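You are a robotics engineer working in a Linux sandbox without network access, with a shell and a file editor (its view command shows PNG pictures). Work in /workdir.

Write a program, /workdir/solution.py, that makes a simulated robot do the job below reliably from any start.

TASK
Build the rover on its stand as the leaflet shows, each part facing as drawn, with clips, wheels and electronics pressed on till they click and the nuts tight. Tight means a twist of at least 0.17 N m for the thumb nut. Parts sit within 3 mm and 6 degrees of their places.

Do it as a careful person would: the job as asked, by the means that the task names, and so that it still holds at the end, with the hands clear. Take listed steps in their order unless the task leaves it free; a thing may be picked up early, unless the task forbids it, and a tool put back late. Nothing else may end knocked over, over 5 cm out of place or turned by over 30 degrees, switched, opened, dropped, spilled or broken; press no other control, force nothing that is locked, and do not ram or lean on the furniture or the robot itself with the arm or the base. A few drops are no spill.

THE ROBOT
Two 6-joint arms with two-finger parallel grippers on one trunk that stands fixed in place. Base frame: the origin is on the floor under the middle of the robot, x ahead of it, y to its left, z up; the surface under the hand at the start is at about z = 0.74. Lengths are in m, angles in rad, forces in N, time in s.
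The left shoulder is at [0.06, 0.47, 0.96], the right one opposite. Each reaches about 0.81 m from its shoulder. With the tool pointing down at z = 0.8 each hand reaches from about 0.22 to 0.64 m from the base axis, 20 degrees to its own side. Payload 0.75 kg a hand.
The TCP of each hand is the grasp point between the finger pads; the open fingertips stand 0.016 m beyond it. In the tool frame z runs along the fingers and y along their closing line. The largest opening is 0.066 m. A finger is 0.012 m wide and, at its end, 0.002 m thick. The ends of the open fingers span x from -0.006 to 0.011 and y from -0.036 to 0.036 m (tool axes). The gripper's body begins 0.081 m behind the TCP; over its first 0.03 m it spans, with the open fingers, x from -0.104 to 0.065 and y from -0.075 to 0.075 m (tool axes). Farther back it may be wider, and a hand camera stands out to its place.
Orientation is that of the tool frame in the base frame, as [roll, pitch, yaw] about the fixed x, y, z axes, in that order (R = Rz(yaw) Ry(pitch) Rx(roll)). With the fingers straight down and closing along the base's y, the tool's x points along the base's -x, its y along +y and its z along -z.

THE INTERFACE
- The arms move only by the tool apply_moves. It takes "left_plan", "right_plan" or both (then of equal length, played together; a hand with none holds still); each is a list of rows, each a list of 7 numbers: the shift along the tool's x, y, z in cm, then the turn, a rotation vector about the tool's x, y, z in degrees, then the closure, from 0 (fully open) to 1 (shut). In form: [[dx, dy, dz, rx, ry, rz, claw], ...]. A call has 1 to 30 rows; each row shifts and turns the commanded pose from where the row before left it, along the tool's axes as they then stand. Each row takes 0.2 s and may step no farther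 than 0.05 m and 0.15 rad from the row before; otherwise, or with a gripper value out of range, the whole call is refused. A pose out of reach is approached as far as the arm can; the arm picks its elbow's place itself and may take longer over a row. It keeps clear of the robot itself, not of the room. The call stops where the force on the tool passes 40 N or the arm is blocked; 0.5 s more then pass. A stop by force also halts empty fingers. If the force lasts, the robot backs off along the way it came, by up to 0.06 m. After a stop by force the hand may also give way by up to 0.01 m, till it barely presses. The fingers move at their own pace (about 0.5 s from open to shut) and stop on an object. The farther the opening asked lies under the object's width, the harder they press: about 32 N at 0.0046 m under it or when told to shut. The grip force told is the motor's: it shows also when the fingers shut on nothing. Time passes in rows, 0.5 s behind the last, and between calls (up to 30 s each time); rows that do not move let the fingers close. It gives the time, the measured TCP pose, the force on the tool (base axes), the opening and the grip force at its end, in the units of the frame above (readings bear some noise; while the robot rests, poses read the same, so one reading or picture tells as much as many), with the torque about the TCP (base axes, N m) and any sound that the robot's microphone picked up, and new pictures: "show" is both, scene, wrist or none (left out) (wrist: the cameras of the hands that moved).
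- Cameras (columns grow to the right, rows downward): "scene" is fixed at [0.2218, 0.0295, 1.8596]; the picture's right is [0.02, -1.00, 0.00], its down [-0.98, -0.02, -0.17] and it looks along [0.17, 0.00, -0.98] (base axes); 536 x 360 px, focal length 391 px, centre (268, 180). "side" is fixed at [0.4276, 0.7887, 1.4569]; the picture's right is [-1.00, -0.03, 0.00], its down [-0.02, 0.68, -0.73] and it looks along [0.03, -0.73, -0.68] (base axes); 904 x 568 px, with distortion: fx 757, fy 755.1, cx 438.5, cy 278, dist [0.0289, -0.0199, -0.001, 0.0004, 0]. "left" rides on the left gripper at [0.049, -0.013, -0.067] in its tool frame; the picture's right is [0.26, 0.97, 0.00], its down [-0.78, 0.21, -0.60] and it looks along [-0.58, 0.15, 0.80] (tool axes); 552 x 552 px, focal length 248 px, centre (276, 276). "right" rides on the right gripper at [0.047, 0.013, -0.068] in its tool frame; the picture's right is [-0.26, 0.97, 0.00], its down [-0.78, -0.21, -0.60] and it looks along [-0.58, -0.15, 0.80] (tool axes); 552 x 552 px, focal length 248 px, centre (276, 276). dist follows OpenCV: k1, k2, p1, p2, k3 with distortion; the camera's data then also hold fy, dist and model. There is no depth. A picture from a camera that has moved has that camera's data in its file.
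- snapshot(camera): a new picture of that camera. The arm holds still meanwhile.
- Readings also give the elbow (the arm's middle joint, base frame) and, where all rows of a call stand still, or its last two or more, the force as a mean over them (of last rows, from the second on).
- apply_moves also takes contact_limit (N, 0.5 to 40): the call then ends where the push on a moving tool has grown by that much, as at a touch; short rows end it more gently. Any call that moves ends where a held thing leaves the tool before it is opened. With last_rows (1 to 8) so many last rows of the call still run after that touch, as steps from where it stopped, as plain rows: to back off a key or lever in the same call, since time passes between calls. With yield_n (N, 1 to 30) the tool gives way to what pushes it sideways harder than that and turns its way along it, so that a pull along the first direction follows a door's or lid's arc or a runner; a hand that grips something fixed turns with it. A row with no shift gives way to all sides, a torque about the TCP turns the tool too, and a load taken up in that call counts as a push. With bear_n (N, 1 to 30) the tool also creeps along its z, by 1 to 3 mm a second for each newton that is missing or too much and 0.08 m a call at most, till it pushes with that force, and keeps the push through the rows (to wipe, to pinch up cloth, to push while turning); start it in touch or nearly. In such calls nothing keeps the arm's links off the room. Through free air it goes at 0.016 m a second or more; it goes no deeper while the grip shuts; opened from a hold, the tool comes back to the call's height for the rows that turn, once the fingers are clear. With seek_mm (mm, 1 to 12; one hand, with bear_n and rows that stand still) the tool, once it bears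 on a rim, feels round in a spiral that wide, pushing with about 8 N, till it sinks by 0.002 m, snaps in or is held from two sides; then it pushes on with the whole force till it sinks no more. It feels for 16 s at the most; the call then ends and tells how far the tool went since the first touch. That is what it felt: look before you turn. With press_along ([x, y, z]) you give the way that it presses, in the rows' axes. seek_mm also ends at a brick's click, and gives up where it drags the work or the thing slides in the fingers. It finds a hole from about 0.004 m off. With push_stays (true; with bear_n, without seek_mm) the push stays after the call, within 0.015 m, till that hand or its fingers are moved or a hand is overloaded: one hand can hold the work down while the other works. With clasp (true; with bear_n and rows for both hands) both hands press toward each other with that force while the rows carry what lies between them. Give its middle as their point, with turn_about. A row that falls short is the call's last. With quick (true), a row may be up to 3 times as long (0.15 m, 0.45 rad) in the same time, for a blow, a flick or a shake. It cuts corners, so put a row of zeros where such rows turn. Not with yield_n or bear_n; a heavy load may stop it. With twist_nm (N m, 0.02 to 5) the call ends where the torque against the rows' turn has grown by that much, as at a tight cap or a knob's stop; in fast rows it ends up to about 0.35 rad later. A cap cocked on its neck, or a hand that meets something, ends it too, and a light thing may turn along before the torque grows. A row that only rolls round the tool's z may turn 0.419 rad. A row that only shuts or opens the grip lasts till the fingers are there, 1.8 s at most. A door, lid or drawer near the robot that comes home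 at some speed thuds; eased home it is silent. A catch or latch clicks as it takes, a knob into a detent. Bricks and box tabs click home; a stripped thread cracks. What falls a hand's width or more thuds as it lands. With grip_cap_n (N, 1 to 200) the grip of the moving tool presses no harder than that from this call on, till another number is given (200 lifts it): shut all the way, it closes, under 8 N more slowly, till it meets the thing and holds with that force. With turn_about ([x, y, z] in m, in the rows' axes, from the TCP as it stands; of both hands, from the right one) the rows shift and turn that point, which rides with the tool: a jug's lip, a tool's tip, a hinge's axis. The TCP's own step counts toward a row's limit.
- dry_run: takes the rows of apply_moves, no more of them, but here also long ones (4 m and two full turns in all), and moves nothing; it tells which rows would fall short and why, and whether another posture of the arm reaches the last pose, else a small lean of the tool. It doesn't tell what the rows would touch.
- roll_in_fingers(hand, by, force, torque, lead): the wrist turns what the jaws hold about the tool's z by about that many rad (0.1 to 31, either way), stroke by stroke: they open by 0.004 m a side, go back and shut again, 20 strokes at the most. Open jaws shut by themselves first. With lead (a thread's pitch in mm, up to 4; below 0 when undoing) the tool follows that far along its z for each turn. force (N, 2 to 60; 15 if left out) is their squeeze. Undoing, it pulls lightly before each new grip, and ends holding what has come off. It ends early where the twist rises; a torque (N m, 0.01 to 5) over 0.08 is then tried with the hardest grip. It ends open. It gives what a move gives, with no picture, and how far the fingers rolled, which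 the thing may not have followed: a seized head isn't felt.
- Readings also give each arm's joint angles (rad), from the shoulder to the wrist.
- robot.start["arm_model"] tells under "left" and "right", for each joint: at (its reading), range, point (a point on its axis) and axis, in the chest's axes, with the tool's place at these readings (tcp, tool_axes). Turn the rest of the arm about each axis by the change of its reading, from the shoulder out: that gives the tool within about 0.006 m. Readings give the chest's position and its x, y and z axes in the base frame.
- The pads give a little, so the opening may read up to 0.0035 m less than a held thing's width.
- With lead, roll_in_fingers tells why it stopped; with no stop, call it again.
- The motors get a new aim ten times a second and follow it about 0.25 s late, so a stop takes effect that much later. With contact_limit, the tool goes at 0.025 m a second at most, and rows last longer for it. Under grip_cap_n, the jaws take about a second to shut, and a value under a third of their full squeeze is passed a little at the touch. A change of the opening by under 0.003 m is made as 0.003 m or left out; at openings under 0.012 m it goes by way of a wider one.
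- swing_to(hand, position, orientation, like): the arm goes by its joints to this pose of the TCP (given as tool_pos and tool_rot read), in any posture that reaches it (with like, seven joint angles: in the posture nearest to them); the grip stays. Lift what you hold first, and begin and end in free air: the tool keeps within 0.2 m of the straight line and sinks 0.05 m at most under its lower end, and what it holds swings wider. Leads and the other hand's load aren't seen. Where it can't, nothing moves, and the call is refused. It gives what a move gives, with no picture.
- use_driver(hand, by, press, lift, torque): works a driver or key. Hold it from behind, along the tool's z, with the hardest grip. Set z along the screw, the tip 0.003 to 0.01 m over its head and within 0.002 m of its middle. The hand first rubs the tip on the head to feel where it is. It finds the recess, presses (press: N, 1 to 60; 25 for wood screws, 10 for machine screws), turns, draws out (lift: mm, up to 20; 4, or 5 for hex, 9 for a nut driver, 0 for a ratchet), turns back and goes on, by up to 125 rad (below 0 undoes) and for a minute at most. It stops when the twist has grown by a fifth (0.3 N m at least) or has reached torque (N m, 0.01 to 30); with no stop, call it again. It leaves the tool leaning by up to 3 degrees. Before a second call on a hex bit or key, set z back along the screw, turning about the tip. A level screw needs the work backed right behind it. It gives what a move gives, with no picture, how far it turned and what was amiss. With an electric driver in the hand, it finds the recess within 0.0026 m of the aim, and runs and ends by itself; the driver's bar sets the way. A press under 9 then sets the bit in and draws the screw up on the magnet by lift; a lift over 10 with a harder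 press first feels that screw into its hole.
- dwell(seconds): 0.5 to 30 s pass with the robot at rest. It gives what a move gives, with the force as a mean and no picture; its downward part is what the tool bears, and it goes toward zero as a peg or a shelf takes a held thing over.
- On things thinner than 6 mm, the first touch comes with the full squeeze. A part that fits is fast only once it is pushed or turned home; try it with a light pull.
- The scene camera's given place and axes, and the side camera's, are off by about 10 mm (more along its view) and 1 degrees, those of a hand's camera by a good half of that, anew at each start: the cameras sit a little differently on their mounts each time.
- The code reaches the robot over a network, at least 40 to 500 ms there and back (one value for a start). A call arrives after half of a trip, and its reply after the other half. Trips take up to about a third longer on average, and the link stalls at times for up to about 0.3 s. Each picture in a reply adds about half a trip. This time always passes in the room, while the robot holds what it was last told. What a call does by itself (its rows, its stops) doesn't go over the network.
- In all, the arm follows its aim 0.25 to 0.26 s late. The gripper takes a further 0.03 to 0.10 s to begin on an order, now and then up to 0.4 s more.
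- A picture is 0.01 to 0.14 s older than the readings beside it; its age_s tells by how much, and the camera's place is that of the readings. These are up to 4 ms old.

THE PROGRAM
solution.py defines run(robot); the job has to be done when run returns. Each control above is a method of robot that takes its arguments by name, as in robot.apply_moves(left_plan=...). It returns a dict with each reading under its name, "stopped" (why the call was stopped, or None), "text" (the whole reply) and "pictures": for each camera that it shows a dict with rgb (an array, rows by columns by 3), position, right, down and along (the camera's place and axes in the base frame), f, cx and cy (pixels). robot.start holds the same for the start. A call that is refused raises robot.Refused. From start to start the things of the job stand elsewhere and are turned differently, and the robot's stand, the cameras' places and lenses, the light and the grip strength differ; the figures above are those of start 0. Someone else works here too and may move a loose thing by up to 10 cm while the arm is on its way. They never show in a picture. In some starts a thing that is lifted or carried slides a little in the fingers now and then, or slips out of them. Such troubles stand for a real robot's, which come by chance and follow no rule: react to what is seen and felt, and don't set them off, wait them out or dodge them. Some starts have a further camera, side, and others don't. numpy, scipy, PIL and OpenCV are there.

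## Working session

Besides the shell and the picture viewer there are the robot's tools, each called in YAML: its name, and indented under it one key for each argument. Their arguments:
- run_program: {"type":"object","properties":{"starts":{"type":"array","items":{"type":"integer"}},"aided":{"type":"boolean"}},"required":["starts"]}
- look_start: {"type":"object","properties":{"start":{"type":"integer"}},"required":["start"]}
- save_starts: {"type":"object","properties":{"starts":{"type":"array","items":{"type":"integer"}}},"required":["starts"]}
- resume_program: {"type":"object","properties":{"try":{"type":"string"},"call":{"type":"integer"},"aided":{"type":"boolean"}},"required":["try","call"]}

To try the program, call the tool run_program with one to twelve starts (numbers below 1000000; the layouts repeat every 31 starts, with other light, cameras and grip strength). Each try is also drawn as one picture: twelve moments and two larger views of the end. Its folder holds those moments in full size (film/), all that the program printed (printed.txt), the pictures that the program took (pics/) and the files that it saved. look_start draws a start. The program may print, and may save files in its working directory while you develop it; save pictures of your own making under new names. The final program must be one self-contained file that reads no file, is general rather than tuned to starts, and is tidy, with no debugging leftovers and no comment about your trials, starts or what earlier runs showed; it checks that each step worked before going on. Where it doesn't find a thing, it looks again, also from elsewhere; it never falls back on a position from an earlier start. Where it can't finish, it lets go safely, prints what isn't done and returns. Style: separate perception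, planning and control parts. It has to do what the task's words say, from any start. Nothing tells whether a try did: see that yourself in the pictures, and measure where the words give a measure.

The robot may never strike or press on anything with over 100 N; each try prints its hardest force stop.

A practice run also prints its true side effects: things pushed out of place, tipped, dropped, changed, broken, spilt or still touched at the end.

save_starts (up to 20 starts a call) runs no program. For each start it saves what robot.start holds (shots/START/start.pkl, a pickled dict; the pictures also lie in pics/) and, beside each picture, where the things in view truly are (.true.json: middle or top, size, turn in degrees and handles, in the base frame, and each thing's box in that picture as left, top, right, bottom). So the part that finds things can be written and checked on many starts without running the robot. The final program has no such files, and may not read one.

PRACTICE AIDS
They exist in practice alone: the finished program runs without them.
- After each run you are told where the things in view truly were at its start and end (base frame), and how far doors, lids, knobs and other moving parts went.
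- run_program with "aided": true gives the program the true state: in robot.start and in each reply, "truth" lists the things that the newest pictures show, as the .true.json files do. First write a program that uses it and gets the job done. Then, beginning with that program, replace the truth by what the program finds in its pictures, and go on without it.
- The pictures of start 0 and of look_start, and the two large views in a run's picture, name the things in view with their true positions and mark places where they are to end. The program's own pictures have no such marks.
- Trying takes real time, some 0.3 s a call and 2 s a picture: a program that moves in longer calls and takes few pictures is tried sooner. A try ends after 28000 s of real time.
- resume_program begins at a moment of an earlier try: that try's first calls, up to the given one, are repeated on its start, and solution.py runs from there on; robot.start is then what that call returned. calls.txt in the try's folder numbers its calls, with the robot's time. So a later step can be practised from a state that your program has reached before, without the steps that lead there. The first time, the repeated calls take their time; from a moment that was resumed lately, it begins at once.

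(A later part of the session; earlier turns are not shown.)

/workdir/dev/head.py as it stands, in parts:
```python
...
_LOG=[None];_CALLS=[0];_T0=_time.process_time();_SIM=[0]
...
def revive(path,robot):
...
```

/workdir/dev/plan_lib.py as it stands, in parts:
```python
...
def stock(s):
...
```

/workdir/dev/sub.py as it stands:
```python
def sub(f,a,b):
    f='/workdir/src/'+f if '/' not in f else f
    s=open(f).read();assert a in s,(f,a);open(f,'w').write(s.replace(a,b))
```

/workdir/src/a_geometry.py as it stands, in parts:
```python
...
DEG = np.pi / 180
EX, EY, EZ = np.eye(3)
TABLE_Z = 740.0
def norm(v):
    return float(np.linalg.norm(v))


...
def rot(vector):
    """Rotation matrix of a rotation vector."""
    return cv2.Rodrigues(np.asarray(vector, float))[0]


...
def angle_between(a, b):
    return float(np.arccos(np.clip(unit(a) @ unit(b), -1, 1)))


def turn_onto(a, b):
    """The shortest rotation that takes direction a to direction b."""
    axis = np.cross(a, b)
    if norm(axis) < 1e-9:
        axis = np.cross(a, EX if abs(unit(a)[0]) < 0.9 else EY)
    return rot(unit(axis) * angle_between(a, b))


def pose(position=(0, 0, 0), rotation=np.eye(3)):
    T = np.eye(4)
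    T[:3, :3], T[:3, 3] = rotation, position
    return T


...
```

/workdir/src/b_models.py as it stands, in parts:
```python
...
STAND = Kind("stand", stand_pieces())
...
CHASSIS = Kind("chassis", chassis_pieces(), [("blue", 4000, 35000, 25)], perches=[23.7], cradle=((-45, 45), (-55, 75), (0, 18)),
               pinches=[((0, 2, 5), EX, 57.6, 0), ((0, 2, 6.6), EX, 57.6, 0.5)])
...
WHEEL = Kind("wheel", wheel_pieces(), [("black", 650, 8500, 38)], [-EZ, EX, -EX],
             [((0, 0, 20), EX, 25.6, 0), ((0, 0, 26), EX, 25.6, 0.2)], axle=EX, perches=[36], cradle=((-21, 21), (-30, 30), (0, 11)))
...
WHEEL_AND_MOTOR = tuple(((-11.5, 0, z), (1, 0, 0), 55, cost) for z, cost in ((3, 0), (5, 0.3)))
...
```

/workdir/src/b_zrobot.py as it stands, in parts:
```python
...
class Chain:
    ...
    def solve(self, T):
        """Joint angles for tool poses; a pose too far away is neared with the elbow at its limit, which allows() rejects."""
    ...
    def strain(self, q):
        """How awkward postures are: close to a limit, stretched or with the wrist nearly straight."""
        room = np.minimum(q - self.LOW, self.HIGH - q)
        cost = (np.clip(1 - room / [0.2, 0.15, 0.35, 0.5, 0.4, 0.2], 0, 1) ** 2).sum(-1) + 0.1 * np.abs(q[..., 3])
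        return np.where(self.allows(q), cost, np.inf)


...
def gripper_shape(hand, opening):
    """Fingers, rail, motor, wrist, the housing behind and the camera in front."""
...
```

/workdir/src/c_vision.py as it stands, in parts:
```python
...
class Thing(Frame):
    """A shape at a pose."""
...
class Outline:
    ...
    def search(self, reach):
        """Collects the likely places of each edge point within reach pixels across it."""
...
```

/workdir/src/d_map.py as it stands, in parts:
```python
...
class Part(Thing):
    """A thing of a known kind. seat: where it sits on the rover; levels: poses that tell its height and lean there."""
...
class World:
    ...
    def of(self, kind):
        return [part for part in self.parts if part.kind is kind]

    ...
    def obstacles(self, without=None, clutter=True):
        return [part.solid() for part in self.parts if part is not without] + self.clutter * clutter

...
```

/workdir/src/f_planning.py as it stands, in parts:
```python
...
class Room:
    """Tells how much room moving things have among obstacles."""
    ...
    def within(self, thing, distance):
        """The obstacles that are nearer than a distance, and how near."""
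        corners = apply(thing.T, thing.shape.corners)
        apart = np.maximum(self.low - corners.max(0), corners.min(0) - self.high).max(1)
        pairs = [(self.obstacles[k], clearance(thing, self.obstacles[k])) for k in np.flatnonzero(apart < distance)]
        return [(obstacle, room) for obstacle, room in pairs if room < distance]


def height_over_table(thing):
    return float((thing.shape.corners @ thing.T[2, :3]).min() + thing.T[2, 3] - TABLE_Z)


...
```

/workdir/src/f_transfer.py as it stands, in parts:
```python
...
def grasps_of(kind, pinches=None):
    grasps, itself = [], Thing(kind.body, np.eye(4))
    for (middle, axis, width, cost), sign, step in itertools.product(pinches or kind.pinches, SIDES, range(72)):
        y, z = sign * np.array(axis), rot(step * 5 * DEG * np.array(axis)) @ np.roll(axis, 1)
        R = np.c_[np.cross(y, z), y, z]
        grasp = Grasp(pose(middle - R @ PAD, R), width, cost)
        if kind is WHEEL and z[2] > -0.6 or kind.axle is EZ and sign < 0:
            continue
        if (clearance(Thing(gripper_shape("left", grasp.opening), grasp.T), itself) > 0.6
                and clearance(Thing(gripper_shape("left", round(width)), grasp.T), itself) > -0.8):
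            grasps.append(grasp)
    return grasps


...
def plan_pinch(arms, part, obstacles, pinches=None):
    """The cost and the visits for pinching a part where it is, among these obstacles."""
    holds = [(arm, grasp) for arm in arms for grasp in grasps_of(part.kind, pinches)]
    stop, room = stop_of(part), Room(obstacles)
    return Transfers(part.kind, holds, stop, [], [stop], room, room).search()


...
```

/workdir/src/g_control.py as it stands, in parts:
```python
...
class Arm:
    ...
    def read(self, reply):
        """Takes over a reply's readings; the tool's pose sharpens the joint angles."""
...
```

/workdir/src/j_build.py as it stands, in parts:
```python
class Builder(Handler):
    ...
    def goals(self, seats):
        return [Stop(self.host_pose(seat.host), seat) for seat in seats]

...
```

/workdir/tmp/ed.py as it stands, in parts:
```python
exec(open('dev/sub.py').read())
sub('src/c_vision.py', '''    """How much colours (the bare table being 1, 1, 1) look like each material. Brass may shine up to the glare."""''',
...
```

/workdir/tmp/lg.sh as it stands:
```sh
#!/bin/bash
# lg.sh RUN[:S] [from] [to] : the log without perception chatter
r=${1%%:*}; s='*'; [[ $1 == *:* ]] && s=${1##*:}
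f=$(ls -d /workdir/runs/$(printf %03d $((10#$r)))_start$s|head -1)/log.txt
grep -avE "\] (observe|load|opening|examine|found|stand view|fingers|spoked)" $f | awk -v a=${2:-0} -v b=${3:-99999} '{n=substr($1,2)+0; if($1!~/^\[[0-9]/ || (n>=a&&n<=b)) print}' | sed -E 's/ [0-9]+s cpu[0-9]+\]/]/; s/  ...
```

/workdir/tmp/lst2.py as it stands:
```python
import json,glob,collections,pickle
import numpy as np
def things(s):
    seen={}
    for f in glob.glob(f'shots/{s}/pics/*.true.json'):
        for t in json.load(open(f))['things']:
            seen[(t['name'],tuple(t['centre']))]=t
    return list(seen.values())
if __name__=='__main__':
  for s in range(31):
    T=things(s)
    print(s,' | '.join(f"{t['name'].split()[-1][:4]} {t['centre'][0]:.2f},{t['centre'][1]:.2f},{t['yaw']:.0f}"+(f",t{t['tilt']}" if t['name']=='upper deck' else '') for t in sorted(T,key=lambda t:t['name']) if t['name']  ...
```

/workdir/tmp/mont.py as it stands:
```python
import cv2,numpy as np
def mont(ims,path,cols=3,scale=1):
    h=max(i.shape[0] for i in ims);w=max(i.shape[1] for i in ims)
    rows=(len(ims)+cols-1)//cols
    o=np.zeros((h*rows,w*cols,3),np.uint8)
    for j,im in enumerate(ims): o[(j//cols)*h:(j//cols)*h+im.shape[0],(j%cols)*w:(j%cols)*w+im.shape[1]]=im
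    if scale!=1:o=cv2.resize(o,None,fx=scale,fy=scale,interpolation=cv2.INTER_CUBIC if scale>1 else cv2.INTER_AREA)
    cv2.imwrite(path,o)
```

```bash
cd /workdir && tmp/lg.sh 40:33 340 515 | cut -c1-170 | head -90
```

```text
[342] before [ -0.33 -13.68 -0.51] [ 0.1 -0.09 -0.11]
[343] probe [0.45 0. 0.78] 0.0 [ -3.23 -11.17 0.61] [11.16] [-13.4 17.55 2.76]
[348] before [ 1.17 -13.76 -1.02] [-0.04 0.16 -0.03]
[349] probe [-0.45 -0. 0.78] -0.0 [ -1.74 -11.22 1.12] [11.22] [-12.35 16.53 2.95]
[354] before [ 0.58 -13.16 0.35] [-0.08 -0.02 0.14]
[355] probe [-0.9 -0. 0. ] 0.0 [ -1.92 -11. 1.45] [11.] [-13.52 18.13 2.84]
[360] before [ -0.27 -12.84 0.38] [0.08 0.15 0.07]
[361] probe [-0.45 -0. -0.78] 0.0 [ -3.15 -11.03 1.73] [11.02] [-13.46 18.08 2.95]
[366] before [ -0.31 -13.45 0.33] [ 0.26 -0.05 0.02]
[367] probe [ 0.45 0. -0.78] -0.0 [ -3.62 -11.08 1.74] [11.07] [-14.14 18.45 2.93]
[372] before [ -1.56 -13.65 0.04] [ 0.05 0.11 -0.03]
[373] probe [ 1.8 0.01 -0.01] 0.0 [ -4.88 -10.96 1.08] [10.95] [-14.1 18.44 3.02]
[378] before [ -1.68 -14.13 -1.4 ] [ 0.11 -0.08 0.04]
[379] probe [1.38 0.01 1.15] 0.0 [ -4.43 -10.95 0.38] [10.94] [-14.15 18.35 2.51]
[384] before [ -0.36 -13.48 -1.98] [ 0.22 -0.04 0.03]
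[385] probe [0.32 0. 1.77] -0.0 [ -2.12 -10.16 -1.41] [10.15] [-16.96 20.14 5.08]
[390] before [ 1.34 -13.55 -2.02] [0.01 0.11 0.15]
[391] probe [-0.89 -0. 1.56] 0.0 [-0.81 -9.27 -1.93] [9.26] [-14.9 18.46 4.25]
[392] SLIP [-1.19 -0.5 -2.47 -0.12 -3.46 0.2 ] 0.49 0.72 4.787659746436039
[392] advance [-0.75 -8.44 -2.63] [8.44] [-19.13 21.88 8.28]
[397] before [ 1.15 -14.46 -0.47] [ 0.1 -0.15 -0.03]
[398] probe [-1.69 -0. 0.62] 0.0 [ -0.73 -11.1 0.08] [11.1] [-13.28 17.81 3.28]
[403] before [ 1.88 -12.84 1.11] [0.03 0.13 0.13]
[404] probe [-1.69 -0.01 -0.61] -0.0 [ -1.55 -10.92 1.7 ] [10.92] [-14.04 18.7 3.7 ]
[409] before [ 1.32 -14.44 1.24] [ 0.06 -0.08 -0.14]
[410] probe [-0.91 -0.01 -1.56] 0.0 [ -3.09 -11.14 2.86] [11.13] [-12.9 17.66 3.17]
[415] before [ 0.27 -12.91 2.36] [ 0.23 -0.06 -0.11]
[416] probe [ 0.31 -0. -1.77] 0.0 [ -3.55 -11.03 3.8 ] [11.02] [-13.16 17.76 3.44]
[421] before [ -0.61 -12.33 0.38] [-0. -0.13 0. ]
[422] probe [ 1.37 0. -1.16] -0.0 [ -4.77 -11.11 2.77] [11.1] [-4.44 6.19 2.89]
[425] TROUBLE the wheel does not go home in its seat
[425] plan wheel 8.2 | l w26 [400. 120. 772.] tilt 5 | l w26 [400. 120. 772.] tilt 1 | l w26 [579. 19. 794.] tilt 40 
[432] pinpoint wheel 0.99 1.4
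[432] checkpoint 6
[432] plan wheel 5.2 | l w26 [399. 122. 776.] tilt 0 | l w26 [579. 19. 794.] tilt 40 
[434] pinpoint wheel 0.89 1.4
[438] at grasp [-0.76 0.47 0.49]
[439] settle 0.78 [ 0.33 -0.93 0.39 -0.39 -0.29 0.49] pinch at [ 2.54 -0.46 11.98]
[445] before [ -0.75 -13.65 -1.13] [ 0.17 -0.11 0.01]
[446] probe [0. 0. 0.] 0.0 [-1.82 -9.69 0.31] [9.69] [-14. 17.19 4.09]
[451] before [ -1.29 -13.93 -0.17] [0.25 0.11 0.04]
[452] probe [0. 0. 0.] 0.0 [-1.42 -9.33 -0.28] [9.33] [-13.31 17.34 3.48]
[457] before [ -1.33 -14.82 1.16] [0. 0.07 0.13]
[458] probe [ 0.9 -0. 0. ] 0.0 [-2.06 -9.76 -0.42] [9.76] [-15.26 18.27 4.42]
[463] before [ 0.5 -14.12 0.1 ] [-0.07 0.11 0.15]
[464] probe [0.45 0. 0.78] 0.0 [-1.37 -9.07 -0.32] [9.07] [-15.58 18.62 4.44]
[465] advance [-1.64 -8.85 0.22] [8.85] [-14.28 16.84 6.12]
[470] before [ -0.65 -14.16 -0.91] [ 0.3 0.26 -0.17]
[471] probe [-0.45 0. 0.78] -0.0 [-0.74 -8.44 -0.34] [8.44] [-15. 18.69 4.46]
[472] advance [-1.18 -7.93 0.23] [7.93] [-15.5 17.88 7.53]
[477] before [ 0.57 -13.95 -0.6 ] [-0.02 0.18 0.07]
[478] probe [-0.9 0. -0. ] 0.0 [-0.54 -8.18 -0.41] [8.18] [-14.26 17.74 3.37]
[479] advance [-1.08 -7.7 -0.12] [7.7] [-16.48 18.19 6.35]
[482] SLIP [ 1.08 0.76 0.3 -1.04 2.11 0.79] 0.76 0.8 3.199543681076083
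[484] before [ -0.62 -13.22 2.86] [-0.21 -0.08 -0.12]
[485] probe [-0.45 -0. -0.78] 0.0 [ -1.44 -10.52 3.25] [10.52] [-11.07 13.85 3.33]
[490] before [ -0.04 -13.37 -0.62] [0.07 0.03 0.1 ]
[491] probe [ 0.45 -0. -0.78] -0.0 [-1.63 -9.89 1.36] [9.89] [-14.28 17.86 5.17]
[496] before [ -2.29 -13.66 0.33] [ 0.13 -0.03 -0.1 ]
[497] probe [ 1.8 -0. 0. ] 0.0 [ -4.3 -10.57 1.02] [10.57] [-12.95 16.74 2.5 ]
[502] before [ -2.01 -14.22 -1.75] [-0.05 0.2 0.09]
[503] probe [1.38 0. 1.16] 0.0 [ -4.23 -10.53 -0.54] [10.53] [-13.15 16.83 3.05]
[508] before [ -2.03 -14.46 -1.91] [-0.08 -0.14 -0. ]
[509] probe [0.31 0. 1.77] -0.0 [-0.49 -8.18 -0.19] [8.18] [-12.94 15.79 2.7 ]
[510] advance [ 0.72 -0.72 -0.48] [0.72] [-11.45 14.02 3.47]
[510] seated [ 0.72 -0.72 -0.48]
[513] checkpoint 6
[513] TROUBLE no hand can press the wheel on
[513] TROUBLE no hand can press the wheel on
[513] TROUBLE no hand can press the wheel on
[513] TROUBLE no hand can press the wheel on
[513] TROUBLE no hand can press the wheel on
[513] TROUBLE no hand can press the wheel on
[513] TROUBLE no hand can press the wheel on
[513] TROUBLE no hand can press the wheel on
[515] checkpoint 6
```

```bash
cd /workdir && tmp/lg.sh 40:31 355 392 | cut -c1-170; tmp/lg.sh 40:31 425 460 | cut -c1-170
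```

```text
[357] before [ -0.51 -14.11 0.64] [-0.11 -0.09 -0.11]
[358] probe [0. 0. 0.] 0.0 [-1.82 -9.87 0.31] [9.86] [-13.21 10.04 1.64]
[363] before [ -0.85 -12.72 -0.15] [-0.1 0.01 -0.04]
[364] probe [ 0.9 0. -0. ] 0.0 [ -2.18 -10.2 0.58] [10.19] [-14.87 11.57 2.53]
[369] before [ 0.06 -13.3 -0.97] [ 0.09 0.05 -0.27]
[370] probe [0.45 0. 0.78] 0.0 [-1.22 -4.3 -0.88] [4.3] [-12.2 8.42 0.33]
[371] advance [-0.81 -1.66 -0.58] [1.66] [-8.45 5.96 1.82]
[371] seated [-0.81 -1.66 -0.58]
[374] checkpoint 6
[381] at squeeze [-7.26 -9.58 -2.34] left 10
[382] HEARD snap
[382] squeezed [-0.92 3.49 -2.58] 0.0
[383] HEARD pop, pop
[384] misfit wheel 1 0.11 [-2.1 1.51 0.52 -1.21 -0. 0.67]
[386] misfit wheel 3 0.08 [ 0.05 -0.04 0.06 0.19 -0. -0.68]
[391] TROUBLE the wheel is not in its seat
[391] plan wheel inf
[427] pinpoint wheel 1.0 1.3
[431] at grasp [ 0.32 -0.23 0.85]
[432] settle 0.81 [-0.27 0.05 -0.41 -0.43 -0.27 -0.04] pinch at [ 2.95 -0.17 10.57]
[438] before [ -1.38 -18.1 0.07] [-0.14 -0.03 -0.36]
[439] probe [0. 0. 0.] 0.0 [-1.12 -5.15 -0.05] [5.15] [-12.83 12.1 1.51]
[440] advance [ 5.81 12.86 2.39] [-12.85] [ 3.81 -2.63 2.01]
[440] seated [ 5.81 12.86 2.39]
[443] checkpoint 6
[450] at squeeze [0.78 0.37 0.18] left 10
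[451] squeezed [ 1.38 -0.75 3.31] 0.0
[453] misfit wheel 1 0.29 [-0.09 0.37 0.36 -2.14 -0.01 -0.07]
[455] misfit wheel 3 0.11 [ 0.79 0.4 -0.52 -1.27 -0. 1.32]
[459] TROUBLE the wheel is not in its seat
```

```bash
cd /workdir && ls runs/040_start33/state*.pkl | tr '\n' ' ' | sed 's/runs.040_start33.//g'; cat > tmp/d7.py <<'E'
exec(open('/workdir/dev/lib.py').read())
st=revive('runs/040_start33/state513.pkl',None)
wheel=[p for p in st.world.of(WHEEL) if p.seat][0];host=st.world.of(CHASSIS)[0]
home=Part(WHEEL,host.T@wheel.seat.T);print(home.T, host.T)
obs=st.world.obstacles()
for arm in st.arms:
  for g in grasps_of(WHEEL,WHEEL_AND_MOTOR)[:]:
    for S in WHEEL.symmetries:
        T=home.T@S@g.T
        if T[2,2]>-0.4: continue
        q=arm.chain.solve(np.array([T,pose(25*home.T[:3,0]*0.66+8*EZ)@T,pose(45*EZ)@T]))
        s=arm.chain.strain(q)
        if np.isfinite(s[0]) and abs(S[2,2]-1)<0.3 and g.cost==0:
            sh=Thing(gripper_shape(arm.hand,g.opening),T)
            print(arm.hand,round(angle_between(T[:3,2],-EZ)/DEG),T[:3,0].round(1),s.round(1),round(height_over_table(sh)),[(o.part and o.part.kind.name,round(d,1)) for o,d in Room(obs).within(sh,3)])
E
python3 tmp/d7.py 2>&1 | sort -u | head -40; sed -n 1,118p src/b_zrobot.py | grep -n "def strain" -A14
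```

```text
state103.pkl state118.pkl state133.pkl state149.pkl state171.pkl state186.pkl state207.pkl state226.pkl state250.pkl state273.pkl state287.pkl state309.pkl state42.pkl state432.pkl state513.pkl state515.pkl state57.pkl state71.pkl state87.pkl  [  0.     0.     0.     1.  ]]
 [  0.     0.     0.     1.  ]] [[ -0.     1.     0.   529.65]
 [  0.    -0.     1.   783.45]
 [  1.     0.     0.    18.35]
 [ -0.     0.     1.   794.34]
 [ -1.    -0.     0.   -48.9 ]
[[  0.    -1.     0.   579.34]
left 45 [ 0.7 -0.   0.7] [0.8 0.1 0.2] 47 [('chassis', -9.5)]
left 45 [ 0.7 -0.   0.7] [0.8 0.1 0.3] 47 [('chassis', -9.5)]
left 45 [ 0.7 -0.   0.7] [0.8 0.1 0.3] 48 [('chassis', -9.9)]
left 45 [ 0.7 -0.   0.7] [0.9 0.1 0.3] 48 [('chassis', -10.1)]
left 45 [-0.7  0.  -0.7] [1.  0.1 0.4] 50 [('chassis', -3.0), ('battery', -1.3)]
left 45 [-0.7  0.  -0.7] [1.  0.1 0.4] 51 [('chassis', -2.8), ('battery', -0.9)]
left 45 [-0.7  0.  -0.7] [1.1 0.1 0.5] 51 [('chassis', -2.1), ('battery', -0.5)]
left 45 [-0.7  0.  -0.7] [1.1 0.1 0.5] 51 [('chassis', -2.5), ('battery', -0.6)]
left 50 [ 0.6 -0.   0.8] [0.5 0.1 0.1] 34 [('chassis', -7.3)]
left 50 [ 0.6 -0.   0.8] [0.5 0.1 0.1] 34 [('chassis', -7.7)]
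left 50 [ 0.6 -0.   0.8] [0.5 0.1 0.1] 35 [('chassis', -8.2)]
left 50 [ 0.6 -0.   0.8] [0.6 0.1 0.1] 35 [('chassis', -8.8)]
left 50 [-0.6  0.  -0.8] [0.6 0.1 0.1] 50 [('chassis', -5.7), ('battery', -7.1)]
left 50 [-0.6  0.  -0.8] [0.6 0.1 0.1] 51 [('chassis', -3.7), ('battery', -6.5)]
left 50 [-0.6  0.  -0.8] [0.6 0.1 0.1] 51 [('chassis', -4.3), ('battery', -6.6)]
left 50 [-0.6  0.  -0.8] [0.6 0.1 0.1] 51 [('chassis', -5.0), ('battery', -6.8)]
left 55 [ 0.6 -0.   0.8] [0.5 0.1 0.1] 21 [('chassis', -13.2), ('battery', 2.1)]
left 55 [ 0.6 -0.   0.8] [0.5 0.1 0.1] 22 [('chassis', -12.4)]
left 55 [ 0.6 -0.   0.8] [0.5 0.1 0.1] 22 [('chassis', -12.8), ('battery', 2.8)]
left 55 [-0.6  0.  -0.8] [0.5 0.1 0.1] 45 [('chassis', -5.8), ('battery', -9.7)]
left 55 [-0.6  0.  -0.8] [0.5 0.1 0.1] 46 [('chassis', -5.2), ('battery', -9.8)]
left 55 [-0.6  0.  -0.8] [0.5 0.1 0.1] 46 [('chassis', -5.6), ('battery', -9.8)]
left 60 [-0.5 -0.  -0.9] [0.5 0.1 0.1] 37 [('chassis', -10.1), ('battery', -9.8)]
left 60 [-0.5 -0.  -0.9] [0.5 0.1 0.1] 37 [('chassis', -10.8), ('battery', -9.8)]
left 60 [-0.5 -0.  -0.9] [0.5 0.1 0.1] 37 [('stand', 2.6), ('chassis', -10.3), ('battery', -9.8)]
left 60 [0.5 0.  0.9] [0.5 0.1 0.1] 9 [('chassis', -14.7), ('battery', -2.8)]
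left 60 [0.5 0.  0.9] [0.5 0.1 0.1] 9 [('chassis', -14.7), ('battery', -3.4)]
left 60 [0.5 0.  0.9] [0.6 0.2 0.1] 9 [('chassis', -14.7), ('battery', -2.3)]
left 65 [-0.4 -0.  -0.9] [0.6 0.2 0.1] 28 [('stand', -0.8), ('chassis', -14.7), ('battery', -9.8)]
left 65 [-0.4 -0.  -0.9] [0.7 0.2 0.1] 29 [('stand', -0.8), ('chassis', -14.7), ('battery', -9.8)]
left 65 [0.4 0.  0.9] [0.7 0.2 0.1] -3 [('chassis', -14.7), ('battery', -8.1)]
left 65 [0.4 0.  0.9] [0.7 0.2 0.1] -3 [('chassis', -14.7), ('battery', -8.5)]
left 65 [0.4 0.  0.9] [0.7 0.2 0.1] -3 [('stand', 2.6), ('chassis', -14.7), ('battery', -9.1)]
69:    def strain(self, q):
70-        """How awkward postures are: close to a limit, stretched or with the wrist nearly straight."""
71-        room = np.minimum(q - self.LOW, self.HIGH - q)
72-        cost = (np.clip(1 - room / [0.2, 0.15, 0.35, 0.5, 0.4, 0.2], 0, 1) ** 2).sum(-1) + 0.1 * np.abs(q[..., 3])
73-        return np.where(self.allows(q), cost, np.inf)
74-
75-
76-def finger_pieces(opening, margin=0.0):
77-    """The tapering ends of both fingers, in the tool's frame."""
78-    wider = margin * np.array([-1, 1])
79-    return [(np.vstack([box((-2, 8) + wider, k * (opening / 2 + np.array([0.15, 1.75]) + wider), (16 + margin,)),
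80-                        box((-18.6, 17.7) + 2 * wider, k * (opening / 2 + np.array([4.5, 22.2]) + 2 * wider), (-32,))]),
81-             "black") for k in SIDES]
82-
83-
```

```bash
cd /workdir && cat tmp/d3.py; cat dev/plan_lib.py; cat tmp/par.sh
```

```text
exec(open('/workdir/dev/plan_lib.py').read())
_LOG[0]=open('/dev/null','w')
import pickle
stands=pickle.load(open('dev/stands.pkl','rb'))
st=stock(2);W=st.world
for s in map(int,sys.argv[1:]):
    W.parts=[Part(STAND,pose((*stands[s][:2,3],TABLE_Z),rot(-np.pi/2*EZ)))];W.clutter=W.clutter[:1];out=[]
    for seat in st.seats:
        stop=st.goals([seat])[0];room=Room(W.obstacles())
        holds=[(a,g) for a in st.arms for g in grasps_of(seat.kind)]
        c,v=Transfers(seat.kind,holds,stop,[],[stop],room,room).search()
        p=Part(seat.kind,stop.T,seat);p.fast=True;W.parts.append(p)
        if c>6: out.append(f'{seat.kind.name[-6:]} {c:.1f}')
        if seat.fix=='screw':
            a,k=plan_stroke(W,st.arms,p);out.append(f'st{0 if a is None else len(k)}')
        if seat.fix=='squeeze':
            c,v=plan_pinch(st.arms,p,W.obstacles(),WHEEL_AND_MOTOR)
            if c>6: out.append(f'sq {c:.1f}')
    print(s,stands[s][:2,3].round(),*out,flush=True)
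exec(open('/workdir/dev/lib.py').read())
import collections
def stock(s):
    fs=sorted(glob.glob(f'/workdir/stocks/{s}.pkl'))
    st=load_state(fs[0]) if fs else load_state(f'/workdir/tmp/found{s}.pkl')[0]
    st.__class__=Builder;st.seats=[x for step in assembly_steps() for x in step];W=st.world;st.clearings=collections.Counter();W.__dict__.setdefault("around_deck",[])
    for p in W.parts: p.seat=None;p.part=None;p.levels=None;p.absences=0;p.fast=False
    for p in W.clutter: p.part=None
    for a in st.arms:
        c=a.calibration;a.held=None;a.chain=c.chain=Chain(a.chain.shoulder)
        if not hasattr(c,'local'): c.local,c.local_doubt,c.locality=np.zeros(6),np.diag(c.LOCAL_SPREAD**2),np.zeros(6)
    W.clutter[0]=Thing(trunk_shape(),np.eye(4))
    if not fs: W.table=np.vstack([p.middle() for p in W.parts if p.kind is not LEAFLET]+[apply(W.of(LEAFLET)[0].T,[(0,-200,0),(0,200,0)])])
    return st
def diag(st,stop,part,name):
    K=part.kind;W=st.world
    holds=[(a,g) for a in st.arms for g in grasps_of(K)];room=Room(W.obstacles(part))
    tr=Transfers(K,holds,stop,[],[stop],room,room);c=tr.cost[0];out=collections.defaultdict(collections.Counter)
    for y,h in zip(*np.nonzero(np.isfinite(c))):
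        a,g=holds[h];T=stop.poses(K)[0][y]@g.T;sh=gripper_shape(a.hand,g.opening)
        why={(o.part.kind.name if o.part else 'clutter') for r in (0,18,45) for o,d in room.within(Thing(sh,pose(r*EZ)@T),1)}
        if height_over_table(Thing(sh,T))<0.7: why.add('table')
        t=angle_between(T[:3,2],-EZ)/DEG*(-1 if T[2,0]>0 else 1)
        out[a.hand[0],round(g.width),int(round(t/10)*10)][','.join(sorted(w[:5] for w in why)) or 'OK']+=1
    print('   ',name,stop.T[:3,3].round(),'up',stop.T[2,:3].round(1),' '.join(f"{k[0]}w{k[1]}t{k[2]}:"+('OK%d'%v['OK'] if 'OK' in v else '/'.join(list(v)[:2])) for k,v in sorted(out.items())))
#!/bin/bash
# par.sh "S list" args : plan_all on two cores
export OMP_NUM_THREADS=1 OPENBLAS_NUM_THREADS=1; cd /workdir; l="$1"; shift
echo $l | tr ' ' '\n' | xargs -P2 -I{} sh -c "python3 dev/plan_all.py {} $* > tmp/pl{}.txt 2>&1"; for s in $l; do cat tmp/pl$s.txt; done
```

```bash
cd /workdir && python3 - <<'E'
exec(open('dev/sub.py').read())
sub('src/f_transfer.py','rot(step * 5 * DEG * np.array(axis)) @ np.roll(axis, 1)','rot(step * 5 * DEG * np.array(axis)) @ turn_onto(EX, np.array(axis)) @ EY')
E
cat > tmp/d8.py <<'E'
exec(open('/workdir/dev/plan_lib.py').read())
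_LOG[0]=open('/dev/null','w')
stands=pickle.load(open('dev/stands.pkl','rb'))
st=stock(2);W=st.world
def P(z,a): return (((-11.5,0,z),(np.cos(a*DEG),0,-np.sin(a*DEG)),55,0),)
V=[(3,0),(5,0),(8,0),(11,0),(5,8),(8,8),(8,14)]
print(V,[len(grasps_of(WHEEL,P(*v))) for v in V])
far=sorted(stands,key=lambda s:-stands[s][0,3])[:6]
for s in far:
  for dx in (0,10):
    W.parts=[Part(STAND,pose((stands[s][0,3]+dx,stands[s][1,3],TABLE_Z),rot(-np.pi/2*EZ)))];W.clutter=W.clutter[:1];out=[]
    for seat in st.seats[:8]:
        stop=st.goals([seat])[0]
        p=Part(seat.kind,stop.T,seat);p.fast=True;W.parts.append(p)
        if seat.fix=='squeeze':
            out.append('|')
            for v in V:
                c,vs=plan_pinch(st.arms,p,W.obstacles(),P(*v))
                out.append(f'{c:.1f}'+(f'/{angle_between(vs[0].T[:3,2],-EZ)/DEG:.0f}' if vs else ''))
    print(s,W.parts[0].T[:2,3].round(),*out,flush=True)
E
sed -n 48,55p src/a_geometry.py; python3 tmp/d8.py
```

```text
def turn_onto(a, b):
    """The shortest rotation that takes direction a to direction b."""
    axis = np.cross(a, b)
    if norm(axis) < 1e-9:
        axis = np.cross(a, EX if abs(unit(a)[0]) < 0.9 else EY)
    return rot(unit(axis) * angle_between(a, b))


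[(3, 0), (5, 0), (8, 0), (11, 0), (5, 8), (8, 8), (8, 14)] [42, 42, 42, 42, 42, 42, 42]
24 [531.  90.] | 4.1/10 4.0/10 3.3/10 3.3/10 3.7/12 3.7/12 4.2/11 | 6.3/45 6.2/45 5.9/45 5.6/35 8.3/50 8.1/50 8.1/47
24 [541.  90.] | 4.2/15 4.1/15 3.6/15 3.4/15 3.7/12 3.7/12 4.5/11 | 6.7/50 6.7/50 6.2/50 6.2/45 inf inf 9.0/52
2 [530. -61.] | inf inf 8.6/55 7.9/55 6.3/41 6.1/41 6.2/38 | 4.2/15 4.2/15 3.5/15 3.7/15 3.8/16 3.8/16 4.6/19
2 [540. -61.] | inf inf inf inf 6.8/46 6.5/46 6.7/38 | 4.3/20 4.3/20 3.8/20 3.5/20 3.8/16 3.8/16 4.6/19
17 [ 523. -114.] | 5.6/25 4.6/30 4.3/30 4.2/30 5.9/40 5.8/40 7.6/52 | 4.2/10 3.9/5 3.5/10 3.4/10 3.8/7 3.7/7 4.3/10
17 [ 533. -114.] | 5.7/35 5.0/30 4.7/30 4.4/35 6.1/40 6.0/40 8.1/51 | 4.2/10 4.0/5 3.5/10 3.4/10 3.8/7 3.7/7 4.3/11
1 [ 516. -111.] | 5.1/25 4.6/30 4.2/30 4.2/30 5.9/40 5.8/40 7.5/52 | 4.2/10 3.9/5 3.5/10 3.4/10 3.8/7 3.7/7 4.3/10
1 [ 526. -111.] | 5.7/35 4.8/30 4.5/30 4.4/35 6.0/40 5.9/40 7.9/51 | 4.2/10 3.9/5 3.5/10 3.4/10 3.8/7 3.7/7 4.3/11
9 [514.   2.] | 4.4/25 4.4/25 4.0/25 4.0/25 4.0/21 3.8/21 4.6/19 | 4.4/25 4.4/25 4.1/25 4.0/25 4.1/21 4.3/22 4.7/23
9 [524.   2.] | 4.5/25 4.4/25 4.2/25 4.2/25 4.2/21 4.2/22 4.7/23 | 4.8/25 4.6/30 4.2/30 4.1/30 4.3/21 4.3/22 4.7/23
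0 [514.  99.] | 4.1/10 3.8/5 3.4/10 3.3/10 3.7/7 3.6/7 4.1/10 | 5.6/35 4.8/30 4.5/30 4.4/30 6.1/40 6.0/40 7.8/47
0 [524.  99.] | 4.1/10 3.9/5 3.4/10 3.3/10 3.7/7 3.6/7 4.2/11 | 5.8/40 5.7/30 5.2/30 4.5/35 6.6/45 6.4/40 8.4/47
```

```bash
cd /workdir && tmp/lg.sh 40:56 575 600 | cut -c1-200 | tail -14; echo; tmp/lg.sh 40:61 88 108 | cut -c1-200; echo;  tmp/lg.sh 40:32 460 480 | cut -c1-200;  tmp/lg.sh 40:32 612 626 | cut -c1-200
```

```text
[576] STOPPED left stopped in row 4 (left hand): the torque grew by the amount asked; the commanded pose is now the measured one
[577] turn 41.7 True 1 3 [ 0.16 0.39 -2.59] 22.4 []
[583] regrip [-0.61 0.2 -0.85]
[585] turn 42.4 False 2 5 [-0.81 1.05 -0.14] 22.8 []
[591] regrip [-0.56 1.28 -7.55]
[593] STOPPED left stopped in row 3 (left hand): the held thing left the tool; the commanded pose is now the measured one
[593] TROUBLE the arm was stopped
[597] stroke 0.91 ('left', 20, 25)

[88] checkpoint 0
[88] plan upper deck 13.1 | l w44 [576. -68. 756.] tilt 55 | l w44 [440. 465. 744.] tilt 55 | l w44 [440. 465. 744.] tilt 5 | l w44 [473. 101. 830.] tilt 5 
[90] pinpoint upper deck 0.48 1.4
[94] at grasp [-0.38 -0.53 1.16]
[95] settle 0.48 [-1.22 -1.16 0.17 -0.18 -1.06 -0.01] pinch at [ 2.46 -0.07 11.3 ]
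[99] STOPPED left stopped in row 4 (left hand): the held thing left the tool; the commanded pose is now the measured one
[99] TROUBLE the arm was stopped
[100] plan upper deck 7.1 | l w44 [440. 465. 744.] tilt 53 | l w44 [440. 465. 744.] tilt 5 | l w44 [473. 101. 830.] tilt 5 
[102] LOAD UNSEEN
[107] pinpoint upper deck 0.08 6.5
[107] TROUBLE the upper deck is not where it was

[460] misfit spacer 1 0.74 [1.35 0.09 0.67 0.17 0.93 0. ]
[460] checkpoint 9
[460] plan spacer 7.5 | l w12 [369. 312. 761.] tilt 50 | l w12 [604. -54. 805.] tilt 50 
[460] plan spacer 7.5 | l w12 [317. 237. 761.] tilt 50 | l w12 [604. -54. 805.] tilt 50 
[460] plan spacer 4.6 | r w12 [378. 96. 760.] tilt 40 | r w12 [604. -54. 805.] tilt 40 
[463] pinpoint spacer 0.78 0.5
[467] at grasp [ 0.07 -0.26 -0.6 ]
[468] settle 0.67 [-0.02 -0.75 0.18 0.09 -0.07 -0.39] pinch at [ 2.73 -0.12 12.36]
[469] SLIP [2.06 0.1 1.76 0.16 8.28 0.06] 0.62 0.69 6.870940976727157
[471] SLIP [ 2.27 0.14 -0.66 0.21 4.64 0.11] 0.68 0.73 4.279804342981121
[471] TROUBLE the spacer has shifted in the fingers
[471] plan spacer 7.8 | r w12 [ 370. -135. 761.] tilt 27 | r w12 [ 370. -135. 761.] tilt 40 | r w12 [604. -54. 805.] tilt 40 
[478] pinpoint spacer 0.71 9.0
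[478] checkpoint 9
[478] plan spacer 7.5 | l w12 [369. 312. 761.] tilt 55 | l w12 [604. -54. 805.] tilt 55 
[478] plan spacer 7.5 | l w12 [317. 237. 761.] tilt 55 | l w12 [604. -54. 805.] tilt 55 
[478] plan spacer 4.5 | r w12 [ 372. -126. 765.] tilt 40 | r w12 [604. -54. 805.] tilt 40 
[480] pinpoint spacer 0.76 1.0
[613] before [ -1.24 0.01 -65.11] [ 0.25 0.07 -0.13]
[614] probe [0. 0. 0.] 0.0 [ 0.27 -0.15 -55.42] [55.42] [ 1.89 -3.09 4.11]
[615] advance [ 0.31 -0.07 -42.87] [42.87] [ 2.01 -3.6 3.3 ]
[616] SLIP [1.26 0.07 2.51 0.16 7.51 0.12] 0.53 0.6 5.947031983492158
[616] advance [ -3.2 2.56 -27.68] [27.67] [-4.93 8.73 2.55]
[617] advance [ -1.71 5.15 -21.86] [21.86] [-11.29 17.5 5.34]
[618] SLIP [ 1.96 -0.07 -0.35 0.12 5.25 0.07] 0.65 0.7 3.925204412025173
[618] advance [ -4.12 8.41 -19.97] [19.97] [-12.09 19.81 8.8 ]
[623] TROUBLE the spacer has shifted in the fingers
[623] plan spacer 6.5 | l w12 [ 370. -135. 761.] tilt 32 | r w12 [ 370. -135. 761.] tilt 10 | r w12 [ 460. -136. 805.] tilt 10 
```

```bash
cd /workdir && tmp/lg.sh 40:48 478 520 | cut -c1-170 | head -32; echo; tmp/lg.sh 40:55 394 445 | cut -c1-170 | head -44
```

```text
[478] advance [ 6.15 -0.74 -38.67] [38.68] [ 5.32 -8.81 -2.1 ]
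[483] before [ 2.1 -3.5 -59.89] [-0.16 -0.16 0.16]
[484] probe [0. 0. 0.] 0.0 [ 2.07 -3.96 -48.8 ] [48.81] [ 6.32 -10.81 0.98]
[485] advance [ 2.49 -4.12 -41.72] [41.72] [ 7.85 -14.58 -1.54]
[486] advance [ 2.86 -4.4 -33.38] [33.38] [ 12.35 -21.59 -1.45]
[487] advance [ 3.66 -4.12 -23.28] [23.28] [-2.49 3.75 3.53]
[488] advance [ 3.91 -3.95 -15.72] [15.73] [-0.84 0.8 5.94]
[489] advance [ 4.51 -3.83 -6.79] [6.8] [-3.38 5.23 4.44]
[490] advance [ 4.74 -2.97 -3.46] [3.47] [-1.92 1.85 7.08]
[491] advance [ 5.39 -3.17 -0.47] [0.47] [-11.22 19.37 3.76]
[491] seated [ 5.39 -3.17 -0.47]
[494] misfit spacer 1 0.69 [-6.8 5.23 0.68 -0.92 0.02 -0. ]
[495] misfit spacer 2 0.65 [-6.51 5.45 -0.96 -0. -0.31 0. ]
[495] TROUBLE the spacer sits askew
[495] plan spacer 3.3 | r w12 [ 443. -131. 804.] tilt 10 | r w12 [ 449. -136. 805.] tilt 10 
[499] pinpoint spacer 0.81 0.7
[503] at grasp [0.44 0.83 0.33]
[504] settle 0.62 [ 0.24 -1.84 0.06 0.31 0.3 0.08] pinch at [ 2.99 -0.03 11.07]
[510] before [ 1.25 1.33 -60.72] [ 0.55 -0.6 -0.02]
[511] probe [0. 0. 0.] 0.0 [ -1.35 0.07 -55.86] [55.86] [2.35 2.05 3.37]
[512] advance [ -1.2 -0.02 -44.69] [44.69] [-0.47 -0.4 3.59]
[513] advance [ -1.12 -0.65 -35.03] [35.03] [0.8 0.91 4.41]
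[514] advance [ -0.67 -0.82 -23.27] [23.27] [-0.92 -0.89 2.66]
[515] advance [ -0.98 -0.85 -14.67] [14.67] [1.09 0.01 5.04]
[516] advance [-0.71 -0.9 -5.75] [5.75] [0.75 0.43 4.94]
[517] advance [-1.03 -0.9 0.2 ] [-0.2] [0.74 0.37 5.01]
[517] seated [-1.03 -0.9 0.2 ]
[520] misfit spacer 1 0.73 [-0.2 0.17 0.14 0.01 -0.44 0. ]
[520] checkpoint 11
[520] plan spacer 3.4 | l w12 [612. 379. 760.] tilt 25 | l w12 [449. -60. 805.] tilt 25 

[398] before [ -0.55 0.81 -64.29] [ 0.14 0.07 -0.09]
[399] probe [0. 0. 0.] 0.0 [ -0.45 0.72 -55.49] [55.48] [ 1.4 -0.7 3.37]
[400] advance [ -0.78 0.77 -43.37] [43.37] [ 1.3 -1.16 3.55]
[401] advance [ -0.01 1.18 -30.15] [30.15] [ 1.46 -1.55 3.14]
[402] advance [ -0.46 1.27 -18.46] [18.46] [ 0.88 -0.13 3.39]
[403] advance [-0.53 1.73 -6.82] [6.82] [ 1.17 -0.67 3.74]
[404] advance [-1.48 3.41 0.85] [-0.85] [ 1.79 -0.91 7.1 ]
[404] seated [-1.48 3.41 0.85]
[407] misfit spacer 1 0.68 [ 1.49 -3.21 1.28 0.82 0.99 -0. ]
[409] misfit spacer 2 0.67 [ 1.43 -2.51 -0.82 0.81 0. 0. ]
[409] TROUBLE the spacer sits askew
[409] plan spacer 3.3 | l w12 [459. 60. 804.] tilt 9 | l w12 [457. 62. 805.] tilt 10 
[412] pinpoint spacer 0.71 0.5
[416] at grasp [0.27 0.35 1.34]
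[417] settle 0.62 [-0.02 0.31 -0.04 0.15 0.01 0.13] pinch at [ 2.93 0.09 10.3 ]
[423] before [ 0.04 -0.17 -64.36] [ 0.15 -0.05 -0.1 ]
[424] probe [0. 0. 0.] 0.0 [ 0.1 0.31 -56.06] [56.06] [ 2.21 -1.57 3.69]
[425] advance [ 0.28 0.22 -45.29] [45.29] [ 0.78 -0.11 3.22]
[426] advance [ -0.09 0.5 -34.17] [34.17] [ 0.11 -0.25 3.01]
[427] advance [ -0.61 0.89 -23.52] [23.52] [ 1.02 -0.78 3.61]
[428] advance [ 0.09 0.26 -12.15] [12.15] [-1.64 1.76 3.19]
[429] advance [ 0.09 0.57 -2.36] [2.36] [ 0.13 -0.69 3.66]
[430] advance [-0.18 0.78 0.66] [-0.66] [ 1.33 -0.78 4.75]
[430] seated [-0.18 0.78 0.66]
[433] misfit spacer 1 0.7 [ 0.14 -1.11 -0.17 0.88 0.31 0. ]
[433] checkpoint 11
[433] plan spacer inf
[437] TROUBLE no spacer could be brought to its seat
[437] plan spacer 5.9 | l w12 [666. 145. 761.] tilt 40 | l w12 [458. 138. 805.] tilt 40 
[439] pinpoint spacer 0.81 0.3
[443] at grasp [-0.44 0.03 0.87]
[444] settle 0.71 [ 0.1 -0.67 0.16 -0.08 -0.03 0.06] pinch at [ 3.77 -0.05 11.31]
```

```bash
cd /workdir && python3 - <<'E'
import glob,re,numpy as np
for key in ('at grasp','regrip','at squeeze'):
    v=[]
    for f in glob.glob('runs/04*_start*/log.txt')+glob.glob('runs/039_start*/log.txt'):
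        for l in open(f,errors='ignore'):
            m=re.search(r'^\[(\d+).*\] '+key+r' \[([^\]]*)\]',l)
            if m: x=np.array(m[2].split(),float);v.append((np.linalg.norm(x),f[5:16],m[1],x))
    v.sort(key=lambda e:-e[0]);n=np.array([e[0] for e in v])
    print(key,len(v),np.percentile(n,[50,90,99]).round(1),[(e[1],e[2],e[3].round(1).tolist()) for e in v[:7]])
E
```

```text
at grasp 306 [1.1 2.1 3.2] [('040_start59', '448', [1.6, -0.1, 5.2]), ('040_start48', '101', [-1.9, -2.3, -2.8]), ('040_start60', '217', [-2.0, 1.7, -1.8]), ('040_start32', '693', [1.6, 0.2, 2.7]), ('040_start48', '1471', [-2.6, -1.4, -1.2]), ('040_start31', '147', [-1.2, 1.6, -2.5]), ('040_start38', '487', [1.2, 0.4, 2.8])]
regrip 808 [1.4 2.9 5. ] [('040_start56', '591', [-0.6, 1.3, -7.6]), ('040_start48', '1131', [-1.1, -1.7, -6.0]), ('040_start48', '933', [0.8, -3.1, -5.2]), ('040_start58', '491', [1.4, -1.4, 5.4]), ('040_start48', '861', [1.0, 0.8, 5.4]), ('040_start38', '573', [-1.1, -0.8, -5.1]), ('040_start56', '476', [-1.0, 0.5, -4.9])]
at squeeze 22 [ 1.4  3.4 10.4] [('040_start31', '381', [-7.3, -9.6, -2.3]), ('040_start48', '336', [1.9, 1.5, 2.6]), ('039_start52', '368', [1.3, -1.1, 3.0]), ('040_start56', '319', [1.3, -1.4, 2.6]), ('040_start44', '356', [0.4, 0.9, 2.1]), ('040_start55', '286', [0.0, -0.1, -2.2]), ('040_start32', '426', [-0.8, -0.0, -1.9])]
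```

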